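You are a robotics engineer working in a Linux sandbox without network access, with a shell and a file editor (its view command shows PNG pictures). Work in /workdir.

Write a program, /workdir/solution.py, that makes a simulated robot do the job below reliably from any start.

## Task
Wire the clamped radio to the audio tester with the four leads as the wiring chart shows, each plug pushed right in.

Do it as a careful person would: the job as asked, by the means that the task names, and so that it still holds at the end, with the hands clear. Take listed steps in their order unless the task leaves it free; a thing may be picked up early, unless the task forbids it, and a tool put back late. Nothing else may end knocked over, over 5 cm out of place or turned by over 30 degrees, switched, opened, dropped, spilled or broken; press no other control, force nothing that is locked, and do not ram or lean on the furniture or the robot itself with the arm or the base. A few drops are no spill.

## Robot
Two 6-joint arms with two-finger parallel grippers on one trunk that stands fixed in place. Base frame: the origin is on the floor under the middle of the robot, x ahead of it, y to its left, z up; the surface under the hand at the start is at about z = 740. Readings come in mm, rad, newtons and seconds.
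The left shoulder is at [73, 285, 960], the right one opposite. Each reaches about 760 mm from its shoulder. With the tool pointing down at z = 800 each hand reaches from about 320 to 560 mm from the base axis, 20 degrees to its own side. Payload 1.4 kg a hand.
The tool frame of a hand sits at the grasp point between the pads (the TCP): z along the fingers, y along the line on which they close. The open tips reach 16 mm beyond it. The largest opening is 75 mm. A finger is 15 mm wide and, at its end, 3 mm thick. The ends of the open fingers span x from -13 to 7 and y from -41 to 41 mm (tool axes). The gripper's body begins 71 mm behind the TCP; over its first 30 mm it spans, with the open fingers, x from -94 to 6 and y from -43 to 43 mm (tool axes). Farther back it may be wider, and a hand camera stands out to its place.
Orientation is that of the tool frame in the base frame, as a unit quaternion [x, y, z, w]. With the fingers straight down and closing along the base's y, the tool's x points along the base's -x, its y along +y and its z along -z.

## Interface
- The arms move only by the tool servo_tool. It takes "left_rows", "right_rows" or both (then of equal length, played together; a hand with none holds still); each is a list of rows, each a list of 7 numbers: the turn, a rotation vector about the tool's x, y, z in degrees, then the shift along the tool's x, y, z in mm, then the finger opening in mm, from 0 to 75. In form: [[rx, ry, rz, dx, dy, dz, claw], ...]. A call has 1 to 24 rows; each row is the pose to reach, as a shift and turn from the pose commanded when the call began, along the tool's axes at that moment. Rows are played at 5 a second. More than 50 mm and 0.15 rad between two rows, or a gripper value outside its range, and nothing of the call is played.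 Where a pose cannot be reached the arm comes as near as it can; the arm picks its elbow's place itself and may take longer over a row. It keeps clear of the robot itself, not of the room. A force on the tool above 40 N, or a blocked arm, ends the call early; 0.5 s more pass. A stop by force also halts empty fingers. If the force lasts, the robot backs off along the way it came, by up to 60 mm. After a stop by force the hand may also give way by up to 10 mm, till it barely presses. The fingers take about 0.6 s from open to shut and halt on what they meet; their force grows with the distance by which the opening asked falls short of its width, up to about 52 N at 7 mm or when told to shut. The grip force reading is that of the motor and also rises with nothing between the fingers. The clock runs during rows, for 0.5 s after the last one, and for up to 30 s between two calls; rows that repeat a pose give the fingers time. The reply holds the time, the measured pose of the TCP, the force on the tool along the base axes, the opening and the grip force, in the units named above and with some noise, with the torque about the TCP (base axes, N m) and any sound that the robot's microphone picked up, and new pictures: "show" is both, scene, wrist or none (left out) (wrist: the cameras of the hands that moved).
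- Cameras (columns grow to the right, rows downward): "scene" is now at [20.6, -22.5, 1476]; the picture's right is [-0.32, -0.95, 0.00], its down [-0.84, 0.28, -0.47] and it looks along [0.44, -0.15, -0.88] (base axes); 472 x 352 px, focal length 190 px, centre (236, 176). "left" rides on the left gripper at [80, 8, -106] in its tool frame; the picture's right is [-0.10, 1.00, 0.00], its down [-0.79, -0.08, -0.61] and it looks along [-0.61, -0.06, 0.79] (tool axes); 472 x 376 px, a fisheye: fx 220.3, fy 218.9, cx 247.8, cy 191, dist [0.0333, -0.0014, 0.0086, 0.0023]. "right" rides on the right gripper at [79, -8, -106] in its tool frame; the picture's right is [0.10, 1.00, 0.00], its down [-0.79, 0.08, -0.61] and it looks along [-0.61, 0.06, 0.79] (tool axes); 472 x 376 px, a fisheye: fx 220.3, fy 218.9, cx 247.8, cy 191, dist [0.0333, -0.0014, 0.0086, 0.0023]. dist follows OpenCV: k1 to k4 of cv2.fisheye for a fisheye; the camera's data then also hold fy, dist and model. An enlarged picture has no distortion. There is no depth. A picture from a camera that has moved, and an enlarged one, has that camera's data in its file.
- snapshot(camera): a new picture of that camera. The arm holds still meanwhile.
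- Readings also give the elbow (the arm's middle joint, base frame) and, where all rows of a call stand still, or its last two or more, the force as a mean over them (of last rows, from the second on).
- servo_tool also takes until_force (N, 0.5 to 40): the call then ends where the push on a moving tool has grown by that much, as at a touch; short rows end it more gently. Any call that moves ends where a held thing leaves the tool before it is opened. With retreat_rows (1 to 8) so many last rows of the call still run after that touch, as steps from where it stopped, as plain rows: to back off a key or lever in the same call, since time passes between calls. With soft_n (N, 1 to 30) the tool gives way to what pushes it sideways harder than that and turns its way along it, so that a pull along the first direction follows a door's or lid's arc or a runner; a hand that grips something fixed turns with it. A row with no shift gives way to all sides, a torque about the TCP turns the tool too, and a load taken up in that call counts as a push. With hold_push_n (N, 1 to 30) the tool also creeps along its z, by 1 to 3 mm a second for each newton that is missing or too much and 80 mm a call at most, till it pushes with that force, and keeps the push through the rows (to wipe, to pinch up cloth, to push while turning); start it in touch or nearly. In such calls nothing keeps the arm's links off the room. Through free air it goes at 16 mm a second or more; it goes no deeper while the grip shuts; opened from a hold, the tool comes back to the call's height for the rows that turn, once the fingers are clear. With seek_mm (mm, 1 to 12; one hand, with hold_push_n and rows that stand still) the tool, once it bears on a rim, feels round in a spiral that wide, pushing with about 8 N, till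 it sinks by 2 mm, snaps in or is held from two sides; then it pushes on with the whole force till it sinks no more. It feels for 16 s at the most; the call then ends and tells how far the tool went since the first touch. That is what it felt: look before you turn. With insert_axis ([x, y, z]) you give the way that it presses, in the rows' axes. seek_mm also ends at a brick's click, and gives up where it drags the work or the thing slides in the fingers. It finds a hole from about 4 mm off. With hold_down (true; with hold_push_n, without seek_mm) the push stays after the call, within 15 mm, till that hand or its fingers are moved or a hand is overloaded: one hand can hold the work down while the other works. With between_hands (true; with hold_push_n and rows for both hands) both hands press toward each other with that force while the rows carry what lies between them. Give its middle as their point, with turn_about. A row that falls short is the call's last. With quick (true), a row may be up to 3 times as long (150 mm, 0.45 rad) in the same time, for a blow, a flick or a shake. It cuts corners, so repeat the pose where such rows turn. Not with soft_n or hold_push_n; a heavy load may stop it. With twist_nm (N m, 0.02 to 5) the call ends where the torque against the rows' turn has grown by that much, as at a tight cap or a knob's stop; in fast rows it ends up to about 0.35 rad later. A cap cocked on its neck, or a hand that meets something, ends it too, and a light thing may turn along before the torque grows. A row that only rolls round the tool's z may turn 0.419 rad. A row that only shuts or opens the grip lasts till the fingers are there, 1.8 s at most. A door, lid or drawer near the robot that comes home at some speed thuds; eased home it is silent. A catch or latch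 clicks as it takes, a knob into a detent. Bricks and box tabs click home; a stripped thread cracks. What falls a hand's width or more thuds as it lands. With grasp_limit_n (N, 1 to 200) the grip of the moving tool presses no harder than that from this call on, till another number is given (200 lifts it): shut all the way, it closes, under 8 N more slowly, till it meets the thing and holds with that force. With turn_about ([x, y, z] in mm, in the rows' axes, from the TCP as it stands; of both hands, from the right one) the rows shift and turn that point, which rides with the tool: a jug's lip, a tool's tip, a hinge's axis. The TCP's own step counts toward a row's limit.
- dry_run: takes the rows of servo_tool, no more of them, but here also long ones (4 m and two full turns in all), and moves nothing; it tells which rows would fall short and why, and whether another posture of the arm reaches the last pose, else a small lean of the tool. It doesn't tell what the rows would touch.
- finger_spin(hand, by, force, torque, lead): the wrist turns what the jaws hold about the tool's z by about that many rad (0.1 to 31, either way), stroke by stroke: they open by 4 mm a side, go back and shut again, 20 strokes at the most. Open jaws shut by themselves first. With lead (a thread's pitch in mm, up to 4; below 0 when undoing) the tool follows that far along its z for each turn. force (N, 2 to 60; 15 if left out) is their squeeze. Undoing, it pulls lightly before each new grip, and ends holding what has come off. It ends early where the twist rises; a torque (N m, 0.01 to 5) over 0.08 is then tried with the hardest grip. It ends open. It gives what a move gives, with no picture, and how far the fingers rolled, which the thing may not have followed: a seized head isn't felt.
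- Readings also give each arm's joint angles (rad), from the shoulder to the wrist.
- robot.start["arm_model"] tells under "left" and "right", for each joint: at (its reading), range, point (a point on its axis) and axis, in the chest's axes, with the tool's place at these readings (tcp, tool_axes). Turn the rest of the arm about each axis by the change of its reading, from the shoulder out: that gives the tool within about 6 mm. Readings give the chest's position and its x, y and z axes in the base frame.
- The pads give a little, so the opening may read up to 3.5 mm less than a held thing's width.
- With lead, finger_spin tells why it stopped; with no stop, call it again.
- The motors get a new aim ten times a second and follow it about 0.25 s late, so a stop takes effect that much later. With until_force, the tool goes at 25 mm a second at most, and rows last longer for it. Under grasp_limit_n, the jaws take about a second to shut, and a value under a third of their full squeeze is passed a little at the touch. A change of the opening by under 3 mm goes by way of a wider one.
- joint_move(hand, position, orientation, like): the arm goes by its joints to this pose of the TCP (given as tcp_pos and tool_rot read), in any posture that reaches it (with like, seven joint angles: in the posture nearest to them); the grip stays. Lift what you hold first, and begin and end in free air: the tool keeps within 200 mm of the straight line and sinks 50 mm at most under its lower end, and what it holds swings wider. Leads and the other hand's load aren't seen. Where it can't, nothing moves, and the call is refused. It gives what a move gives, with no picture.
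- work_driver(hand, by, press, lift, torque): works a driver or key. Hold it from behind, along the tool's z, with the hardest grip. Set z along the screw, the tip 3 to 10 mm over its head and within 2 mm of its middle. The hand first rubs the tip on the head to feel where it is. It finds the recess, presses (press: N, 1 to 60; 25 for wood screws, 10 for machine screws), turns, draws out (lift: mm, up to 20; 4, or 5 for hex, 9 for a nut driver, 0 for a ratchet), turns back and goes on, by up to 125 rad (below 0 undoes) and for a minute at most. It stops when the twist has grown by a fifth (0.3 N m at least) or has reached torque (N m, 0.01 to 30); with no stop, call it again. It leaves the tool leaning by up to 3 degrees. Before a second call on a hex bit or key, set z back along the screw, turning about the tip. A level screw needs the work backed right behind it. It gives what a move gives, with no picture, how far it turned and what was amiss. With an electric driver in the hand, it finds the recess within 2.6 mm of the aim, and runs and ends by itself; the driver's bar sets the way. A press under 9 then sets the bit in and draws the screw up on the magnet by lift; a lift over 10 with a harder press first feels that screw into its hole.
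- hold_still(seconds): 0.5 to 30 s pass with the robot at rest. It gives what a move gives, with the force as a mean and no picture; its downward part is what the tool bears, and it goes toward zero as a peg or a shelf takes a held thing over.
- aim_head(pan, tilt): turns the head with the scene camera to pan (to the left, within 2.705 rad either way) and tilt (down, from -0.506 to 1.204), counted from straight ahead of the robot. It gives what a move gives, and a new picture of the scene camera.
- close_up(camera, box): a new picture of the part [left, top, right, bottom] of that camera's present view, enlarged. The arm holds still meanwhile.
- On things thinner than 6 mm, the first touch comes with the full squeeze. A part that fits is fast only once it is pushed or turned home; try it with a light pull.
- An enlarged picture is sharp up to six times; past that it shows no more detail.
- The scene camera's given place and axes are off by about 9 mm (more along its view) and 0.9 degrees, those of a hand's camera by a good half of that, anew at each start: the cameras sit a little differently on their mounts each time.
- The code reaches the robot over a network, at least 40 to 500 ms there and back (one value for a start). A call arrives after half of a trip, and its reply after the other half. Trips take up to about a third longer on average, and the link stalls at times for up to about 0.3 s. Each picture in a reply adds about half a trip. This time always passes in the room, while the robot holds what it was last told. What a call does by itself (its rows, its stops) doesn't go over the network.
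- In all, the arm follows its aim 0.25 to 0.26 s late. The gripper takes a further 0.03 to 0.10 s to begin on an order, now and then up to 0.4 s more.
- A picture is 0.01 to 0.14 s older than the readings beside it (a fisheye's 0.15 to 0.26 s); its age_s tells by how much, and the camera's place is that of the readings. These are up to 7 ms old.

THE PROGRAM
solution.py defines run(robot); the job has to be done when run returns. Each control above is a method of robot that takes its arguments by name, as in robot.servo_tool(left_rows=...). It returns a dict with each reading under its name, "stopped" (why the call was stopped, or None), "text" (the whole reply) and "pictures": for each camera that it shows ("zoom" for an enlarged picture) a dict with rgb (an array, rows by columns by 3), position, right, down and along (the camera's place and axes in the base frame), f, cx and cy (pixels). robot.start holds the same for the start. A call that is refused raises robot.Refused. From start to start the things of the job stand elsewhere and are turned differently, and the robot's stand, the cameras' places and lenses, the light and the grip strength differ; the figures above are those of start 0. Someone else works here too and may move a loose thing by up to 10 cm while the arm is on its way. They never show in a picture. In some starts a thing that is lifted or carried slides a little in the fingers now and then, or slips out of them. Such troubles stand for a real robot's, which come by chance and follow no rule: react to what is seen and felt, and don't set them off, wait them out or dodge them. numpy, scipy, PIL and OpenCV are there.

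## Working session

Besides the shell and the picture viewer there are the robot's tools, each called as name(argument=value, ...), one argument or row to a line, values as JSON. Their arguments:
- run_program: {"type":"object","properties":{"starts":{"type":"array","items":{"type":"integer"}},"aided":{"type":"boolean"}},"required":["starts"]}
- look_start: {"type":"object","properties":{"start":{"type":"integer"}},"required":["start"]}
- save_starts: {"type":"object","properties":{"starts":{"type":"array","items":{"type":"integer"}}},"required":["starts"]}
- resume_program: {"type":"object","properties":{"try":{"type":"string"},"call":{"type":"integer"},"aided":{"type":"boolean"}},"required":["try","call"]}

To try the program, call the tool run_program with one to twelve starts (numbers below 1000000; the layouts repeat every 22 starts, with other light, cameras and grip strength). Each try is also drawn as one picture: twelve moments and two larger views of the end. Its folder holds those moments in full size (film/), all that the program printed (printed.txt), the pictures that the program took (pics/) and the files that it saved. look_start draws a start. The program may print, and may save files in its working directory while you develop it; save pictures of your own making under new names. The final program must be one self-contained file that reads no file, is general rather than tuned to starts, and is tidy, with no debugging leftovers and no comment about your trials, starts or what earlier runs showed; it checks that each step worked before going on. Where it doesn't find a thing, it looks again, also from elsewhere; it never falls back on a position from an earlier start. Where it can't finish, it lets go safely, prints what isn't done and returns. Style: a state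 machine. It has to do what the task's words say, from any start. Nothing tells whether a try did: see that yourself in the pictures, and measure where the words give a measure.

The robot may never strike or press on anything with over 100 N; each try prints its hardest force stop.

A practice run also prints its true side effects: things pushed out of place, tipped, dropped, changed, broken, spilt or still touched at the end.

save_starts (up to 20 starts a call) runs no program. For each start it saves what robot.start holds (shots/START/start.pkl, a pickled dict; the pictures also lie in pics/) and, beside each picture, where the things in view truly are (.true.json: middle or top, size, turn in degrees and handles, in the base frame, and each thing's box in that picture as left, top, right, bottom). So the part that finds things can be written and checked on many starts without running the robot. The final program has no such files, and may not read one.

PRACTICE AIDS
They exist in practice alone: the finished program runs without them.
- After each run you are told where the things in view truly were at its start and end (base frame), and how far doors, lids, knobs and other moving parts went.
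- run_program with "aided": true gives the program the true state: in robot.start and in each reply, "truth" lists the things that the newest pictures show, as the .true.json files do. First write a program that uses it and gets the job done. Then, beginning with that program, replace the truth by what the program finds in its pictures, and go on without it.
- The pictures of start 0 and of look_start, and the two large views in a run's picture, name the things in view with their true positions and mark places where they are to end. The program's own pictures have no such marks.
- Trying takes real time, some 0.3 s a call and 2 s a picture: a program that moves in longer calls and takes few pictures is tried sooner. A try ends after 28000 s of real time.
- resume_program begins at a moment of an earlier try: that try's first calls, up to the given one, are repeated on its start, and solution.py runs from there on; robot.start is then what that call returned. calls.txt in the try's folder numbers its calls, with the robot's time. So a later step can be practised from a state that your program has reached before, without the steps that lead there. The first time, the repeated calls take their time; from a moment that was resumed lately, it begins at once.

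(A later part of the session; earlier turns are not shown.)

```bash
cd /workdir && wc -l dev/parts/*.py && cat dev/parts/70_machine.py
```

```text
   48 dev/parts/00_head.py
   81 dev/parts/10_geometry.py
  165 dev/parts/20_view.py
  177 dev/parts/30_scene.py
   74 dev/parts/35_chart.py
  145 dev/parts/40_plug.py
  115 dev/parts/45_panel.py
  216 dev/parts/50_arm.py
  265 dev/parts/60_plan.py
  479 dev/parts/70_machine.py
 1765 total
# ---------------------------------------------------------------- the state machine

class State(Enum):
    SURVEY = auto()
    LEARN = auto()
    READ_CHART = auto()
    CHOOSE = auto()
    INSPECT = auto()
    TUG = auto()
    APPROACH = auto()
    GRASP = auto()
    RELAY = auto()
    CARRY = auto()
    LINE_UP = auto()
    ENTER = auto()
    PUSH = auto()
    BACK_OFF = auto()
    RELEASE = auto()
    RECOVER = auto()
    FINISH = auto()
    DONE = auto()


class Wiring:
    """Each state is the method of its name, which gives the next state."""
    HEAD_POSES = ((-0.2, 1.0), (-0.4, 0.9), (0.1, 0.9), (-0.2, 0.75))
    ROUNDS = 30
    SEARCH = ((0, 0), (0, 1.8), (0, -1.8), (0, 0), (1.8, 0), (-1.8, 0), (0, 0), (0, 3.4), (0, -3.4))        # left, up

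    def __init__(self, robot):
        self.robot = robot
        self.arms = [Arm(robot, side) for side in ("right", "left")]
        self.work = self.scene = self.planner = self.job = self.end = self.plug = self.grip = self.seen = self.miss = None
        self.scene_offset = np.zeros(3)
        self.rounds = self.snaps = 0

    def run(self):
        state = State.SURVEY
        while state is not State.DONE:
            try:
                state = getattr(self, state.name.lower())()
            except (Interrupted, self.robot.Refused) as trouble:
                print(f"{state.name}: {trouble}")
                self.rounds += 1
                state = State.DONE if state is State.FINISH else State.FINISH if self.rounds > self.ROUNDS else State.RECOVER

    # ---- helpers

    def scene_zoom(self, points):
        box = self.scene.frame(np.asarray(points) - self.scene_offset)
        return View(self.robot.close_up(camera="scene", box=box)["pictures"]["zoom"], self.scene_offset)

    def park(self, arm):
        if apart(arm.tool, arm.forward(arm.rest)[0])[0] > 30:
            if arm.tool[2, 3] < TRAVEL_Z - 15:
                arm.go(*self.climb(arm))
            arm.swing(*([arm.rest] if self.work is None else self.work.route(arm, arm.rest)))

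    def climb(self, arm):
        """Aims that lift the hand to the travelling height, nearer to its shoulder where it must."""
        inward = unit((arm.pivots[0] - arm.aim[:3, 3]) * [1, 1, 0])
        tops = [shifted(arm.aim, inward * step + [0, 0, TRAVEL_Z - arm.aim[2, 3]]) for step in (0, 20, 40, 70)]
        return [next((T for T in tops if arm.solve(T) is not None), tops[-1])]

    def arrive(self, arm, T, opening):
        """Brings the empty hand to T from above."""
        if arm.tool[2, 3] < TRAVEL_Z - 15:
            arm.go(*self.climb(arm))
        inward = unit((arm.pivots[0] - T[:3, 3]) * [1, 1, 0])
        tops = (arm.solve(shifted(T, inward * step + [0, 0, max(0, TRAVEL_Z - T[2, 3])])) for step in (0, 20, 40, 70))
        top = next((joints for joints in tops if joints is not None), None)
        if top is None:
            raise Interrupted("out of reach")
        arm.swing(*self.work.route(arm, top), opening=opening)
        arm.go(T)

    def lay_down(self, arm, spot):
        """Lowers the held plug onto the mat at `spot` and lets go of it."""
        tool = spot @ inv(self.grip)
        arm.travel(shifted(tool, [0, 0, max(35, arm.aim[2, 3] - tool[2, 3])]))
        arm.go(shifted(tool, [0, 0, 18]))
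        arm.touch_down(tool)
        arm.grip(OPEN + 6)
        self.grip = None

    def sight(self, reach=8):
        """Looks at the held plug and the panel. `miss` is where its tip is: depth in the socket, left, up."""
        arm, colour, name = self.job.arm, self.job.colour, self.job.unit
        panel, plug = self.work.panels[name], arm.tool @ self.grip
        half, foot, top = FACE[name]
        y = SOCKETS[self.work.sockets[name][colour], 1]
        window = corners([0], np.clip([y - 112, y + 112], -half - 6, half + 6), [-32, top + 8])
        body = cuboid(plug, -PLUG_HALF, PLUG_HALF)
        view = arm.look(np.vstack([place(self.seen, window), cuboid(plug, -PLUG_HALF - 6, PLUG_HALF + 6)]))
        pin = cuboid(plug, (15, -4, -4), (15 + PIN_LENGTH[colour], 4, 4))
        seen = panel.track(view, view.cover(*arm.fingers(), body, pin, margin=3), self.seen, reach)
        if seen is None:
            return None
        self.seen = seen
        tip = place(inv(seen @ self.work.in_socket(colour, name)) @ plug, [PLUG_HALF[0] + PIN_LENGTH[colour], 0, 0])
        self.miss = tip - [PLUG_HALF[0], 0, 0]
        return view

    @property
    def aside(self):
        """Where to aim, from the middle of the hole: somewhere else after each miss."""
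        return self.SEARCH[self.work.misses[self.end] % len(self.SEARCH)]

    @property
    def snapped(self):
        return self.job.arm.heard["snap"] > self.snaps

    def tool_at(self, depth, aside=(0, 0)):
        """Where the tool must be, by the last sight, for the pin's tip to be at this depth in line with the socket."""
        socket = self.work.in_socket(self.job.colour, self.job.unit, PIN_LENGTH[self.job.colour] - depth)
        return self.seen @ socket @ pose([0, *aside]) @ inv(self.grip)

    def pushing(self, tool, force):
        return self.job.arm.pressing(tool, (tool @ self.grip)[:3, 3], force * self.seen[:3, 0])

    def measure_grip(self):
        """Finds the plug in the fingers, tipped down to stand out against the mat, and checks that it can be pushed home."""
        arm, colour = self.job.arm, self.job.colour
        spot = pose(self.work.socket(colour, self.job.unit, PIN_LENGTH[colour] + 70)[:3, 3] + [0, 0, CARRY_Z - SOCKET_Z])
        tools = [spot @ pose(rotation=turn([0, share * self.job.hold.lean, 0])) @ inv(self.grip) for share in (0.8, 0.6, 0.4, 0.2)]
        arm.travel(next((T for T in tools if arm.reaches(T)), tools[-1]))
        guess = arm.tool @ self.grip
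        view = arm.look(cuboid(guess, -PLUG_HALF - 10, PLUG_HALF + [PIN_LENGTH[colour] + 6, 10, 10]))
        plug = PlugFinder(view, colour).in_hand(arm.tool @ self.grip)
        if plug is None:
            raise Interrupted("the plug is not seen in the fingers")
        self.grip = inv(arm.tool) @ plug
        fingers = place(inv(self.grip), arm.points(arm.gap))
        if fingers[fingers[:, 2] < 27, 0].max() > PLUG_HALF[0] - 1:
            raise Interrupted("the plug sits too far back in the fingers")

    # ---- states

    def survey(self):
        """Folds the arms away and finds the bench and both rows of sockets."""
        self.scene_offset = np.zeros(3)
        for arm in self.arms:
            arm.opening = OPEN
            self.park(arm)
        for pan, tilt in self.HEAD_POSES:
            self.scene = View(self.robot.aim_head(pan=pan, tilt=tilt)["pictures"]["scene"])
            bench = find_bench(self.scene)
            if bench is None:
                continue
            panels = []
            for guess in find_units(self.scene_zoom(bench.part(0, 520, 0, 1)), bench):
                view = self.scene_zoom(cuboid(guess, (-30, -135, -45), (20, 135, 35)))
                holes = find_holes(view, guess)
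                if holes is not None:
                    row = view.on_level(holes, SOCKET_Z)
                    panels.append(level_pose(row.mean(0), np.arctan2(*(row[0] - row[3])[1::-1]) - np.pi / 2))
            if len(panels) == 2:
                self.work = Workplace(bench, {name: Panel(name, T) for name, T in zip(UNITS, panels)})
                return State.LEARN
        print("The radio and the tester were not found.")
        return State.FINISH

    def calibrate(self, arm):
        """Finds where the hand's camera truly sits, from the fingertips against the mat."""
        for x, y in product((150, 110), (40, 110, -30)):
            if arm.camera_offset is None:
                spot = [self.work.face_x - x, np.sign(arm.pivots[0, 1]) * (y + 60), TRAVEL_Z - 20]
                spot[1] = np.clip(spot[1], self.work.bench.right + 150, self.work.bench.left - 150)
                self.arrive(arm, pose(spot, leaning(0.0)), 55)
                view = arm.look(place(arm.tool, corners([7], [-45, 45], [-15, 35])))
                arm.camera_offset = camera_offset(view, arm.tool, arm.gap)
        if arm.camera_offset is None:
            raise Interrupted("the fingertips are not seen")

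    def learn(self):
        """Looks at both panels from close by, and shifts the head's map to where the hand finds them."""
        arm, shifts = self.arms[0], []
        self.calibrate(arm)
        for panel in self.work.panels.values():
            rough = panel.pose
            for back, up in ((70, 72), (80, 90), (100, 95), (60, 105)):
                tool = panel.pose @ pose([-back, 0, up], leaning(0.7))
                arm.travel(tool, 75)
                view = arm.look(cuboid(panel.pose, (0, -120, -62), (0, 120, 36)))
                seen = panel.learn(view, view.cover(*arm.fingers(), margin=2))
                if seen is not None:
                    away = panel.pose[:3, :3] @ seen[:3, :3].T @ (seen[:3, 3] - arm.tool[:3, 3])
                    panel.pose = pose([*(arm.tool[:3, 3] + away)[:2], SOCKET_Z], panel.pose[:3, :3])
                    shifts.append(panel.pose[:3, 3] - rough[:3, 3])
                    break
            else:
                print(f"The {panel.name}'s sockets were not made out.")
                return State.FINISH
        self.scene_offset = np.mean(shifts, 0)
        self.work.bench = self.work.bench.moved(self.scene_offset)
        for turned in np.linspace(-0.6, -1.1, 6):
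            joints = np.r_[turned, arm.FOLDED[1:]]
            if self.work.clearance(arm, arm.forward(joints)[0]) > 52:
                arm.rest = joints
        arm.opening = OPEN
        self.park(arm)
        return State.READ_CHART

    def read_chart(self):
        """Matches the words on the chart to the labels over the sockets."""
        behind = self.work.panels["radio"].pose
        for low, high in (((200, -480, 20), (340, 200, 300)), ((150, -600, 0), (400, 300, 350)),
                          ((220, -380, 40), (320, 100, 260))):
            view = self.scene_zoom(cuboid(behind, low, high))
            frame = chart_frame(view)
            if frame is None:
                continue
            to_pixels, drop = frame
            rim = to_pixels(corners([-0.85, 1.85], [min(0, drop) - 0.4, max(0, drop) + 0.4], [0])[:, :2])
            words = read_chart(self.scene_zoom(view.origin + 800 * view.ray(rim)))
            sockets = words and {name: match_sockets(words, panel) for name, panel in self.work.panels.items()}
            if sockets and all(sockets.values()):
                self.work.sockets = sockets
                return State.CHOOSE
        print("The wiring chart could not be read.")
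        return State.FINISH

    def observe(self):
        bench = self.work.bench
        views = [self.scene_zoom(bench.part(*part)) for part in ((0, 300, 0, 0.52), (0, 300, 0.48, 1))]
        if any(("black", name) not in self.work.seated for name in UNITS) or self.work.failures:
            views.append(self.scene_zoom(bench.part(230, 560, 0, 0.52)))
        hands = [place(arm.tool, arm.points(arm.gap)) for arm in self.arms]
        return Layout(views, bench, [cuboid(*solid) for solid in self.work.solids()] + hands)

    def choose(self):
        """Looks over the bench with the hands out of the way, and picks the next step."""
        self.end = None
        for arm in self.arms:
            self.park(arm)
        self.rounds += 1
        if self.rounds > self.ROUNDS:
            return State.FINISH
        if len(self.work.seated) == len(ENDS) or any(arm.heard["pop"] for arm in self.arms):
            return State.INSPECT
        self.planner = Planner(self.work, self.observe(), self.arms)
        self.job = self.planner.choose()
        if self.job is None:
            if not self.work.phantoms and not +self.work.fumbles:
                print("No way was found to the plugs that are left.")
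                return State.FINISH
            self.work.phantoms, self.work.fumbles = [], Counter()
            return State.CHOOSE
        self.end, self.miss = (self.job.colour, self.job.unit), None
        self.calibrate(self.job.arm)
        return State.TUG if isinstance(self.job, Tug) else State.APPROACH

    def presence(self, colour, name):
        """How well the head sees a plug of this colour in its socket, from 0 to 1."""
        T = self.work.socket(colour, name)
        view = self.scene_zoom(cuboid(T, (-110, -70, -10), (40, 70, 10)))
        fill = colour_maps(view.image, view.mat, 0.7)[colour].astype(np.float32)
        body = corners(np.arange(-12, 13, 4), [-4, 0, 4], [4])
        shifts = corners(np.arange(-12, 13, 2), np.arange(-12, 13, 2), [0])
        return pick(fill, view.project(place(T, body + shifts[:, None]))).mean(1).max()

    def inspect(self):
        """At the end, and when a plug was heard coming out: looks which plugs are still in their sockets."""
        for arm in self.arms:
            arm.heard["pop"] = 0
        self.work.seated = {end for end in self.work.seated if self.presence(*end) > 0.5}
        return State.FINISH if len(self.work.seated) == len(ENDS) else State.CHOOSE

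    def find_cable(self, pinch):
        """The pinching pose, moved onto the cable as the hand's camera sees it."""
        points = place(pinch, [0, 0, 14]) + corners(np.arange(-40, 41.0), np.arange(-40, 41.0), [0])
        view = self.job.arm.look(points)
        fill = colour_maps(view.image, view.mat)[self.job.colour] * (view.cover(*self.job.arm.fingers(), margin=6) == 0)
        points = points[pick(fill.astype(np.float32), view.project(points)) > 0.5]
        if len(points) < 60:
            raise Interrupted("the cable is not seen")
        tips = place(pinch, [0, 0, 14])
        return shifted(pinch, (cable_pose(points, tips)[:3, 3] - tips) * [1, 1, 0])

    def tug(self):
        """Pinches a cable gently and draws its plug to a better place."""
        arm = self.job.arm
        self.arrive(arm, shifted(self.job.tool, [0, 0, HOVER]), PINCH_OPEN)
        pinch = self.find_cable(self.job.tool)
        arm.go(shifted(pinch, [0, 0, 20]), opening=OPEN)
        arm.touch_down(pinch)
        arm.play([shifted(arm.aim, [0, 0, -4])] * 2, 10)
        arm.grip(PINCHED)
        if arm.squeeze < 1.2 or arm.gap > 9:
            raise Interrupted("no cable is between the fingers")
        raised = shifted(arm.tool, [0, 0, 14])
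        arm.go(raised, shifted(raised, self.job.pull), shifted(raised, self.job.pull - [0, 0, 8]), stride=15)
        arm.go(arm.aim, shifted(arm.aim, [0, 0, 15]), opening=OPEN, stride=5)
        self.work.fumbles[self.end] = 0
        self.work.failures[self.end] += 1
        return State.CHOOSE

    def find_plug(self, guess, radius):
        arm, reach = self.job.arm, [radius + 24, radius + 16, 8]
        finder = PlugFinder(arm.look(cuboid(guess, np.negative(reach), reach)), self.job.colour)
        plug = finder.on_bench(guess, radius)
        return plug if plug is not None and (radius < 20 or finder.has_cable(plug)) else None

    def approach(self):
        """Finds the plug with the hand's camera, and plans anew if it does not lie as the head saw it."""
        job = self.job
        self.arrive(job.arm, shifted(job.tool, [0, 0, HOVER]), OPEN)
        self.plug = self.find_plug(job.plug, 44)
        if self.plug is None:
            self.work.phantoms.append((job.colour, job.plug[:3, 3]))
            return State.CHOOSE
        self.work.fumbles[self.end] += 1
        moved = norm((self.plug - job.plug)[:2, 3]) > 28
        lying = level_pose([*(self.plug if moved else job.plug)[:2, 3], PLUG_Z], heading(self.plug))
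        if moved or apart(lying, job.plug)[1] > 0.25:
            self.job = self.planner.job(*self.end, lying, [job.arm])
        return State.CHOOSE if self.job is None else State.GRASP

    def grasp(self):
        """Lowers the fingers around the plug, each step corrected by a picture, and shuts them."""
        arm, hold, plug = self.job.arm, self.job.hold.pose, self.plug
        for step in range(7):
            off = place(inv(plug), arm.tool[:3, 3]) - hold[:3, 3] + [0.5, 0, 1]
            if (np.abs(off) < np.array([3, 4.5, 3]) + (step > 3) * 2).all():
                break
            height = 0 if (np.abs(off) < [9, 5, 30]).all() else 19
            yaw = heading(plug if off[2] > 10 else arm.tool @ inv(hold))
            arm.go(arm.leading(shifted(level_pose(plug[:3, 3], yaw) @ hold, [0, 0, height])), stride=12)
            found = self.find_plug(plug, 12)
            plug = plug if found is None else found
        else:
            raise Interrupted("the fingers do not get down to the plug")
        held = inv(arm.tool) @ plug
        along, across = unit(held[:3, 0] * [1, 0, 1]), [0, np.sign(held[1, 1]), 0]
        arm.grip(0, grasp_limit_n=10)
        arm.go(shifted(arm.aim, [0, 0, 10]), stride=4, grasp_limit_n=200)
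        if abs(arm.gap - 14.1) > 1.2:
            raise Interrupted("the fingers did not shut on the plug alone")
        self.grip = pose(held[:3, 3] * [1, 0, 1], np.column_stack([along, across, np.cross(along, across)]))
        self.seen = self.work.panels[self.job.unit].pose
        self.lift(arm, plug)
        return State.CARRY if self.job.spot is None else State.RELAY

    def lift(self, arm, plug):
        """Draws the plug back from under cables that its pin would hook, and raises it clear of the units."""
        back = shifted(arm.aim, -(8 + PIN_LENGTH[self.job.colour]) * plug[:3, 0])
        if self.work.clearance(arm, back) < 2 or not arm.reaches(back, shifted(back, [0, 0, 70])):
            back = arm.aim
        away = min(0.0, self.work.face_x - 75 - (back @ self.grip)[0, 3])
        arm.go(back, shifted(back, [0.3 * away, 0, 25]), shifted(back, [away, 0, CARRY_Z - PLUG_Z - 10]), stride=20)

    def relay(self):
        self.lay_down(self.job.arm, self.job.spot)
        self.work.fumbles[self.end] = 0
        return State.CHOOSE

    def carry(self):
        """Brings the plug before its socket, and finds both."""
        arm = self.job.arm
        self.measure_grip()
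        self.work.fumbles[self.end], self.snaps = 0, arm.heard["snap"]
        arm.go(self.work.socket(*self.end, PIN_LENGTH[self.job.colour] + 32) @ inv(self.grip))
        for lift in (0, 14, -22):
            if lift:
                arm.go(shifted(arm.aim, [0, 0, lift]))
            if self.sight(24):
                return State.LINE_UP
        raise Interrupted("the panel is not recognised")

    def line_up(self):
        """Nears the socket in steps, each corrected by a picture, till the tip is just before the hole."""
        arm, aside = self.job.arm, self.aside
        for _ in range(6):
            gap, off = -self.miss[0], norm(self.miss[1:] - aside)
            if 2 < gap < 10 and off < 2:
                break
            arm.go(arm.leading(self.tool_at(-15 if gap > 22 else -6, aside)), stride=5)
            if not self.sight() and not self.sight(24):
                raise Interrupted("the panel was lost from view")
        return State.ENTER

    def enter(self):
        """Sets the pin into the hole with a light push."""
        arm, depth = self.job.arm, max(4, PIN_LENGTH[self.job.colour] - 16)
        aim = arm.leading(self.tool_at(depth, self.aside))
        arm.play(through(arm.aim, aim, stride=3) + through(aim, self.pushing(aim, 3.5), stride=10))
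        self.sight()
        landed = self.miss[0] > depth - 8 and min(norm(self.miss[1:]), norm(self.miss[1:] - self.aside)) < 2.8 + depth / 15
        return State.PUSH if landed or self.snapped else State.BACK_OFF

    def press(self, force, wiggle=0.0):
        """Pushes the plug toward home in one swell of force. Tells whether the force ebbed as gently as it rose."""
        arm, home = self.job.arm, self.tool_at(PIN_LENGTH[self.job.colour])
        rocked = [home @ self.grip @ pose(rotation=turn([0, way * wiggle, 0])) @ inv(self.grip) for way in (1, 0, -1)]
        swell = [self.pushing(home, share * force) for share in (0.25, 0.5, 0.75)]
        peak = [self.pushing(T, force) for T in rocked for _ in range(2 if wiggle else 1)]
        try:
            arm.play(through(arm.aim, *swell, peak[0], stride=30) + through(*peak, swell[1], home, stride=48))
        except Interrupted as stop:
            if "blocked" not in str(stop):
                raise
            return False
        return True

    def push(self):
        """Pushes harder and with a wiggle each time till the plug snaps in, and checks that it stays right in."""
        length = PIN_LENGTH[self.job.colour]
        for force, wiggle in ((19, 0.0), (24, 0.06), (27, 0.1)):
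            gentle = self.press(force, wiggle)
            seen = self.sight()
            if self.snapped or seen and (self.miss[0] < 3 or norm(self.miss[1:]) > 3.5):
                break
        for force in (19, 21):
            if self.snapped and not (gentle and self.miss[0] > length - 2):
                gentle = self.press(force)
                seen = self.sight()
        if not self.snapped or seen and self.miss[0] < length - 4.5:
            return State.BACK_OFF
        self.work.seated.add(self.end)
        return State.RELEASE

    def withdraw(self):
        """Draws the pin straight out of the socket, or away from the panel."""
        arm = self.job.arm
        back = -(max(self.miss[0], 0) + 18) * self.seen[:3, 0]
        arm.go(arm.tool, shifted(arm.tool, back), stride=12)
        self.miss = None

    def back_off(self):
        """After a miss, begins anew; after every third one, with a new grip."""
        self.withdraw()
        self.work.misses[self.end] += 1
        if self.work.misses[self.end] % 3 == 0:
            raise Interrupted("the plug does not go in")
        return State.CARRY

    def release(self):
        arm = self.job.arm
        arm.play(straight(arm.aim, arm.tool))
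        self.grip = None
        arm.grip(OPEN)
        arm.go(arm.aim @ pose([0, 0, -35]), stride=12)
        return State.CHOOSE

    def recover(self):
        """Lays down what is still held, and counts the failure against its end."""
        if self.work is None or not self.work.sockets:
            self.rounds += 8
            return State.SURVEY
        if self.end is None:
            return State.CHOOSE
        arm = self.job.arm
        self.work.failures[self.end] += 1
        self.work.setbacks.append(self.job.tool)
        try:
            if self.grip is not None and arm.gap > 10:
                if self.miss is not None and self.miss[0] > -8:
                    self.withdraw()
                plug = arm.tool @ self.grip
                self.lay_down(arm, level_pose([min(plug[0, 3], self.work.face_x - 90), plug[1, 3], PLUG_Z], heading(plug)))
        finally:
            self.grip = None
        arm.grip(OPEN, grasp_limit_n=200)
        return State.CHOOSE

    def finish(self):
        """Takes the hands away and tells what is not done."""
        for colour, name in ENDS:
            if self.work is None or (colour, name) not in self.work.seated:
                print(f"Not done: the {colour} lead is not in the {name}.")
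        for arm in self.arms:
            if arm.opening < OPEN:
                arm.grip(OPEN)
            self.park(arm)
        return State.DONE


def run(robot):
    Wiring(robot).run()
```

```bash
cd /workdir && cat dev/parts/60_plan.py
```

```text
# ---------------------------------------------------------------- what to do next

@dataclass
class Step:
    """Work on one end of a lead: the end that belongs in `unit`."""
    cost: float
    colour: str
    unit: str
    arm: Arm


@dataclass
class Job(Step):
    """Take the plug that lies at `plug` to its socket, or else lay it down at the handier `spot`."""
    plug: np.ndarray
    hold: Hold
    spot: np.ndarray = None

    @property
    def tool(self):
        return self.plug @ self.hold.pose


@dataclass
class Tug(Step):
    """Pinch the cable with the hand at `tool` and shift it by `pull`, to bring its plug within reach."""
    tool: np.ndarray
    pull: np.ndarray


class Workplace:
    """The bench, the units and the plugs that sit in them."""

    def __init__(self, bench, panels):
        self.bench, self.panels = bench, panels
        self.sockets = {}
        self.seated = set()
        self.failures = Counter()           # by end, a pair of colour and unit
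        self.misses = Counter()             # pushes beside the hole, by end
        self.fumbles = Counter()            # failed grasps in a row, by end
        self.setbacks = []                  # the tool's poses for the grips of steps that failed
        self.phantoms = []                  # what looked like a plug from the head but not from close by

    @property
    def face_x(self):
        return min(panel.pose[0, 3] for panel in self.panels.values())

    def in_socket(self, colour, name, short=0.0):
        """A plug's pose in its panel's frame when it is `short` of being right in."""
        return pose(SOCKETS[self.sockets[name][colour]] - [PLUG_HALF[0] + short, 0, 0])

    def socket(self, colour, name, short=0.0):
        return self.panels[name].pose @ self.in_socket(colour, name, short)

    def solids(self):
        """What stands on the bench, as boxes (pose, low corner, high corner); the last one holds the chart."""
        return ([(panel.pose, *HOUSING[name]) for name, panel in self.panels.items()]
                + [(self.socket(*end), (-28, -8, -8), (15, 8, 8)) for end in sorted(self.seated)]
                + [(self.panels["radio"].pose, (180, -520, -46), (420, 95, 320))])

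    def gaps(self, points):
        """How far points keep from the solids, the wall, the tool cabinet and the robot's stand."""
        gaps = [box_gap(place(inv(T), points), low, high) for T, low, high in self.solids()]
        return np.min([*gaps, points[:, 1] - self.bench.right + 30,
                       box_gap(points, (self.bench.front + 210, self.bench.left + 35, 0), (2000, 2000, 980)),
                       box_gap(points, (-500, -500, 0), (170, 500, 895))], 0)

    def clearance(self, arm, tool, opening=OPEN):
        """How far the hand keeps from all these, even if it is tilted by some degrees more than it reads."""
        points = arm.points(opening)
        return (self.gaps(place(tool, points)) - 0.08 * norm(points, axis=1)).min()

    def awkwardness(self, arm, tool):
        """The cost of gripping at a pose where the arm sways, or where a like grip has failed."""
        return 3 * arm.unsteadiness(tool) + sum((np.array(apart(tool, T)) < (25, 0.15)).all() for T in self.setbacks)

    def route(self, arm, goal):
        """Postures that lead to `goal`, by way of a folded arm where the hand would else come near something."""
        folded = [np.r_[joints[0], arm.FOLDED[1:]] for joints in (arm.joints, goal)]
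        routes = ([goal], [np.r_[goal[0], arm.joints[1:]], goal], [np.r_[arm.joints[0], goal[1:]], goal], [*folded, goal])
        return min(routes, key=lambda route: len(route) / 25
                   + sum(ramp(self.clearance(arm, T), 70, -30) ** 2 for T in arm.arc(route, 12)))

    def anchor(self, colour):
        """Where the cable leaves the lead's seated plug, or None."""
        return next((self.socket(*end, 25)[:3, 3] for end in self.seated if end[0] == colour), None)


class Planner:
    """Chooses the next step from one layout."""
    HOLDS = sorted((Hold(*np.radians([lean, roll]), backward) for roll in range(-21, 22, 7) for lean, backward in
                    [*product((0, 10), (False, True)), *product(range(20, 46, 5), [False])]), key=lambda hold: hold.cost)

    def __init__(self, work, layout, arms):
        self.work, self.layout, self.arms = work, layout, arms
        self.loose = {colour: [(score, T) for score, T in layout.plugs(colour) if not any(
            kind == colour and norm(T[:3, 3] - spot) < 12 for kind, spot in work.phantoms)] for colour in COLOURS}

    def open_ends(self):
        """For each end that is not in its socket: its colour, its unit and where its plug lies, or None."""
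        middle = np.mean([panel.pose[1, 3] for panel in self.work.panels.values()])
        for colour in COLOURS:
            names = [name for name in UNITS if (colour, name) not in self.work.seated]
            plugs = sorted((T for _, T in self.loose[colour][:len(names)]), key=lambda T: -T[1, 3])
            if len(plugs) == 1 and plugs[0][1, 3] < middle:
                names.reverse()
            yield from ((colour, name, plug) for name, plug in zip(names, plugs + [None, None]))

    def choose(self):
        """The cheapest step that brings an open end nearer to its socket, or None."""
        best = None
        for urgency, colour, name, plug in sorted(((self.urgency(*end), *end) for end in self.open_ends()), key=lambda e: e[0]):
            if best is not None and best.cost <= urgency:
                break
            step = self.tug(colour, name, plug) if self.remote(plug) else None
            if step is None and plug is not None and self.work.fumbles[colour, name] < 2:
                step = self.job(colour, name, plug, self.arms)
            if step is None and not self.remote(plug):
                step = self.tug(colour, name, plug)
            if step is not None:
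                step.cost += urgency
                best = step if best is None or step.cost < best.cost else best
        return best

    def remote(self, plug):
        """Whether a plug is out of sight or lies far back, so that it had better be drawn forward by its cable."""
        return plug is None or plug[0, 3] > self.work.face_x + 110

    def urgency(self, colour, name, plug):
        """Least for plugs that later ones would shut in and for a lead that is half done; the long black one comes last."""
        cost = 0.8 * self.work.failures[colour, name]
        if colour == "black":
            return cost + (20 if self.remote(plug) else 25 + 6 * (name == "tester"))
        if plug is not None and plug[0, 3] < self.work.face_x:
            ys = [panel.pose[1, 3] for panel in self.work.panels.values()]
            away = box_gap(plug[:2, 3], (self.work.face_x, min(ys) - 80), (np.inf, max(ys) + 80))
            cost -= 4 * ramp(away, 220, 60) + 8 * ramp(away, 100, 40)
        return cost + 16 - 4 * (self.work.anchor(colour) is not None)

    def usable(self, colour):
        """The holds for a plug; the black one's long pin must stay in the camera's view."""
        return [hold for hold in self.HOLDS if colour != "black" or hold.lean < 0.65]

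    def holds(self, arm, plug, among):
        """Those of the holds with which an arm can grip a lying plug, with their costs."""
        for hold in among:
            tool = plug @ hold.pose
            clearance = min(self.work.clearance(arm, tool), 12)
            if clearance > 0 and arm.reaches(tool, shifted(tool, [0, 0, HOVER + 20])):
                yield hold.cost + (12 - clearance) / 6 + self.work.awkwardness(arm, tool), hold

    def pushing_holds(self, arm, colour, name):
        """The holds with which an arm can push a plug into its socket."""
        able = {hold for hold in self.usable(colour) if hold.pushes and not hold.roll and arm.reaches(
            *(self.work.socket(colour, name, short) @ hold.pose for short in (-8, 90)))}
        return [hold for hold in self.HOLDS if hold.upright in able]

    def job(self, colour, name, plug, arms):
        """The plainest way to take a lying plug to its socket, or else to a handier place; or None."""
        room = self.layout.room(colour)
        covered = 1.5 * ramp(self.layout.at(room, place(plug, corners([-12, -4, 4, 12], [0], [0]))).min(), 9, 4)
        pushing = {arm: self.pushing_holds(arm, colour, name) for arm in self.arms}
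        options = []
        for arm in arms:
            stretch = ramp(norm((self.work.socket(colour, name)[:3, 3] - arm.pivots[0])[:2]), 450, 620)
            options += [(cost + stretch, True, arm, hold) for cost, hold in islice(self.holds(arm, plug, pushing[arm]), 8)]
        if min((option[0] for option in options), default=np.inf) > 3:
            options += [(cost + 2.5, False, arm, hold) for arm in arms for cost, hold in islice(self.holds(arm, plug, self.usable(colour)), 10)]
        tried = set()
        for cost, direct, arm, hold in sorted(options, key=lambda option: option[0]):
            if (direct, arm, hold.upright) not in tried:
                tried.add((direct, arm, hold.upright))
                spot = None if direct else self.relay_spot(colour, name, plug, arm, hold.upright, pushing)
                if direct or spot is not None:
                    return Job(0.5 * cost + covered, colour, name, arm, plug, hold, spot)
        return None

    def unhandiness(self, T, room):
        """How badly a plug would lie at T for picking it up."""
        return (2 * ramp(self.layout.at(room, place(T, corners([-20, 0, 20], [0], [0]))).min(), 40, 8)
                + 3 * ramp(self.work.gaps(T[None, :3, 3])[0], 75, 20) + 4 * ramp(T[0, 3], 420, 720)
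                + 3 * ramp(self.work.bench.inside(T[:3, 3]), 85, 10) + 3 * ramp(abs(heading(T)), 1.6, 2.3))

    def relay_spot(self, colour, name, plug, giver, hold, pushing):
        """A free place on the mat where an arm can lay a plug down for one of the pushing holds, or None."""
        bench, room, socket = self.work.bench, self.layout.room(None), self.work.socket(colour, name)[:3, 3]
        takers, anchor = [arm for arm in self.arms if pushing[arm]], self.work.anchor(colour)
        points = corners(np.arange(bench.front + 55, self.work.face_x - 50, 22), np.arange(bench.right + 60, bench.left - 60, 25), [PLUG_Z])
        if anchor is not None:
            points = points[norm(points - anchor, axis=1) < max(norm(plug[:3, 3] - anchor), norm(socket - anchor) + 20)]
        spots = [level_pose(point, yaw) for point in points for yaw in (0, 0.6, -0.6, 1.3, -1.3)
                 if norm((point - giver.pivots[0])[:2]) < 600 and any(norm((point - arm.pivots[0])[:2]) < 590 for arm in takers)]
        costs = [self.unhandiness(T, room) + 0.3 * abs(heading(T)) + norm(T[:3, 3] - socket) / 800 for T in spots]
        best, least = None, np.inf
        for k in np.argsort(costs)[:300]:
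            tool = spots[k] @ hold.pose
            if costs[k] < least and self.work.clearance(giver, tool) > 8 and giver.reaches(tool):
                for arm in takers:
                    beyond = shifted(spots[k], 15 * unit((tool[:3, 3] - arm.pivots[0]) * [1, 1, 0]))
                    for cost, _ in islice(self.holds(arm, beyond, pushing[arm][:12]), 1):
                        best, least = (spots[k], costs[k] + cost) if costs[k] + cost < least else (best, least)
        return best

    def tug(self, colour, name, plug):
        """A pull at the cable of a plug that cannot be gripped where it lies, or that is out of sight; or None."""
        anchor, end = self.work.anchor(colour), None if plug is None else place(plug, [-10, 0, 0])
        others = [anchor] if anchor is not None else [T[:3, 3] for _, T in self.loose[colour]]
        if plug is None and others:
            points, along = self.layout.strand(colour, others[0])
            end = points[(points[:, 0] + along / 2).argmax()] if len(points) else None
        points, along = self.layout.strand(colour, end)
        if not len(points):
            return None
        end = points[along.argmin()] if end is None else end
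        room, crowd = self.layout.room(colour), (norm(points[:, None] - points, axis=2) < 20).sum(1)
        costs = np.abs(along - 75) / 150 + 2 * ramp(self.layout.at(room, points), 32, 10)
        free = (along > 40) & (along < 400) & (crowd < 1.35 * np.median(crowd))
        tethers = np.full(len(points), np.inf)
        if anchor is not None:
            free &= norm(points - anchor, axis=1) > 85
            tethers = np.maximum(norm(points - anchor, axis=1), 0.8 * (along.max() - along))
        options = []
        while free.any() and len(options) < 8:
            k = np.where(free, costs, np.inf).argmin()
            free &= norm(points - points[k], axis=1) > 30
            for arm in self.arms:
                for cost, pinch in sorted(self.pinches(arm, cable_pose(points, points[k])), key=lambda option: option[0])[:1]:
                    options += [(costs[k] + cost + rest, arm, pinch, pull) for rest, pull in islice(
                        self.pulls(arm, pinch, end, along[k], room, points[k] if anchor is None else anchor, tethers[k]), 1)]
        return Tug(2.0, colour, name, *min(options, key=lambda option: option[0])[1:]) if options else None

    def pinches(self, arm, cable):
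        """The tool's poses in which an arm can pinch a cable, with their costs."""
        outward = (cable[:3, 3] - arm.pivots[0])[:2]
        about = np.pi * (cable[:2, 0] @ outward < 0)
        for askew, lean in product((0, 0.4, -0.4), (0.0, 0.25)):
            pinch = cable @ pose([0, 0, 8.5], turn([0, 0, about + askew]) @ leaning(lean))
            if (norm(outward) < 620 and self.work.clearance(arm, pinch, PINCH_OPEN) > 6
                    and arm.reaches(pinch, shifted(pinch, [0, 0, 90])) and arm.unsteadiness(pinch) < 0.5):
                yield 1.5 * abs(askew) + lean + self.work.awkwardness(arm, pinch), pinch

    def pulls(self, arm, pinch, end, trailing, room, anchor, tether):
        """Shifts of a pinched cable, within `tether` of the anchor, and how badly its trailing end then lies."""
        options = []
        for angle, length in product(np.radians(np.arange(0, 360, 20)), (70, 110, 150, 200)):
            pull = length * np.array([np.cos(angle), np.sin(angle), 0])
            hand, tail = pinch[:3, 3] * [1, 1, 0], end * [1, 1, 0]
            slack = max(norm(tail - hand), 0.9 * trailing)
            for _ in range(10):
                hand = hand + pull / 10
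                tail = hand + unit(tail - hand) * min(slack, norm(tail - hand))
            rest = level_pose(tail + [0, 0, PLUG_Z], np.arctan2(*(tail - hand)[1::-1]))
            if norm((tail - end)[:2]) > 40 and self.work.bench.inside(hand) > 30 and norm((hand - anchor)[:2]) < tether:
                options.append((self.unhandiness(rest, room) + length / 300, pull))
        for cost, pull in sorted(options, key=lambda option: option[0])[:20]:
            stops = [shifted(pinch, pull * share) for share in (0.25, 0.5, 0.75, 1)]
            if all(self.work.clearance(arm, T, PINCH_OPEN) > 6 for T in stops) and arm.reaches(*stops[1::2]):
                yield cost, pull


def cable_pose(points, near):
    """A level pose on the cable that these points cover, next to `near` and with x along the cable."""
    points = points[norm(points - points[norm(points - near, axis=1).argmin()], axis=1) < 14]
    way = np.linalg.svd(points - points.mean(0), full_matrices=False)[2][0]
    return level_pose([*points.mean(0)[:2], PLUG_Z], np.arctan2(way[1], way[0]))
```

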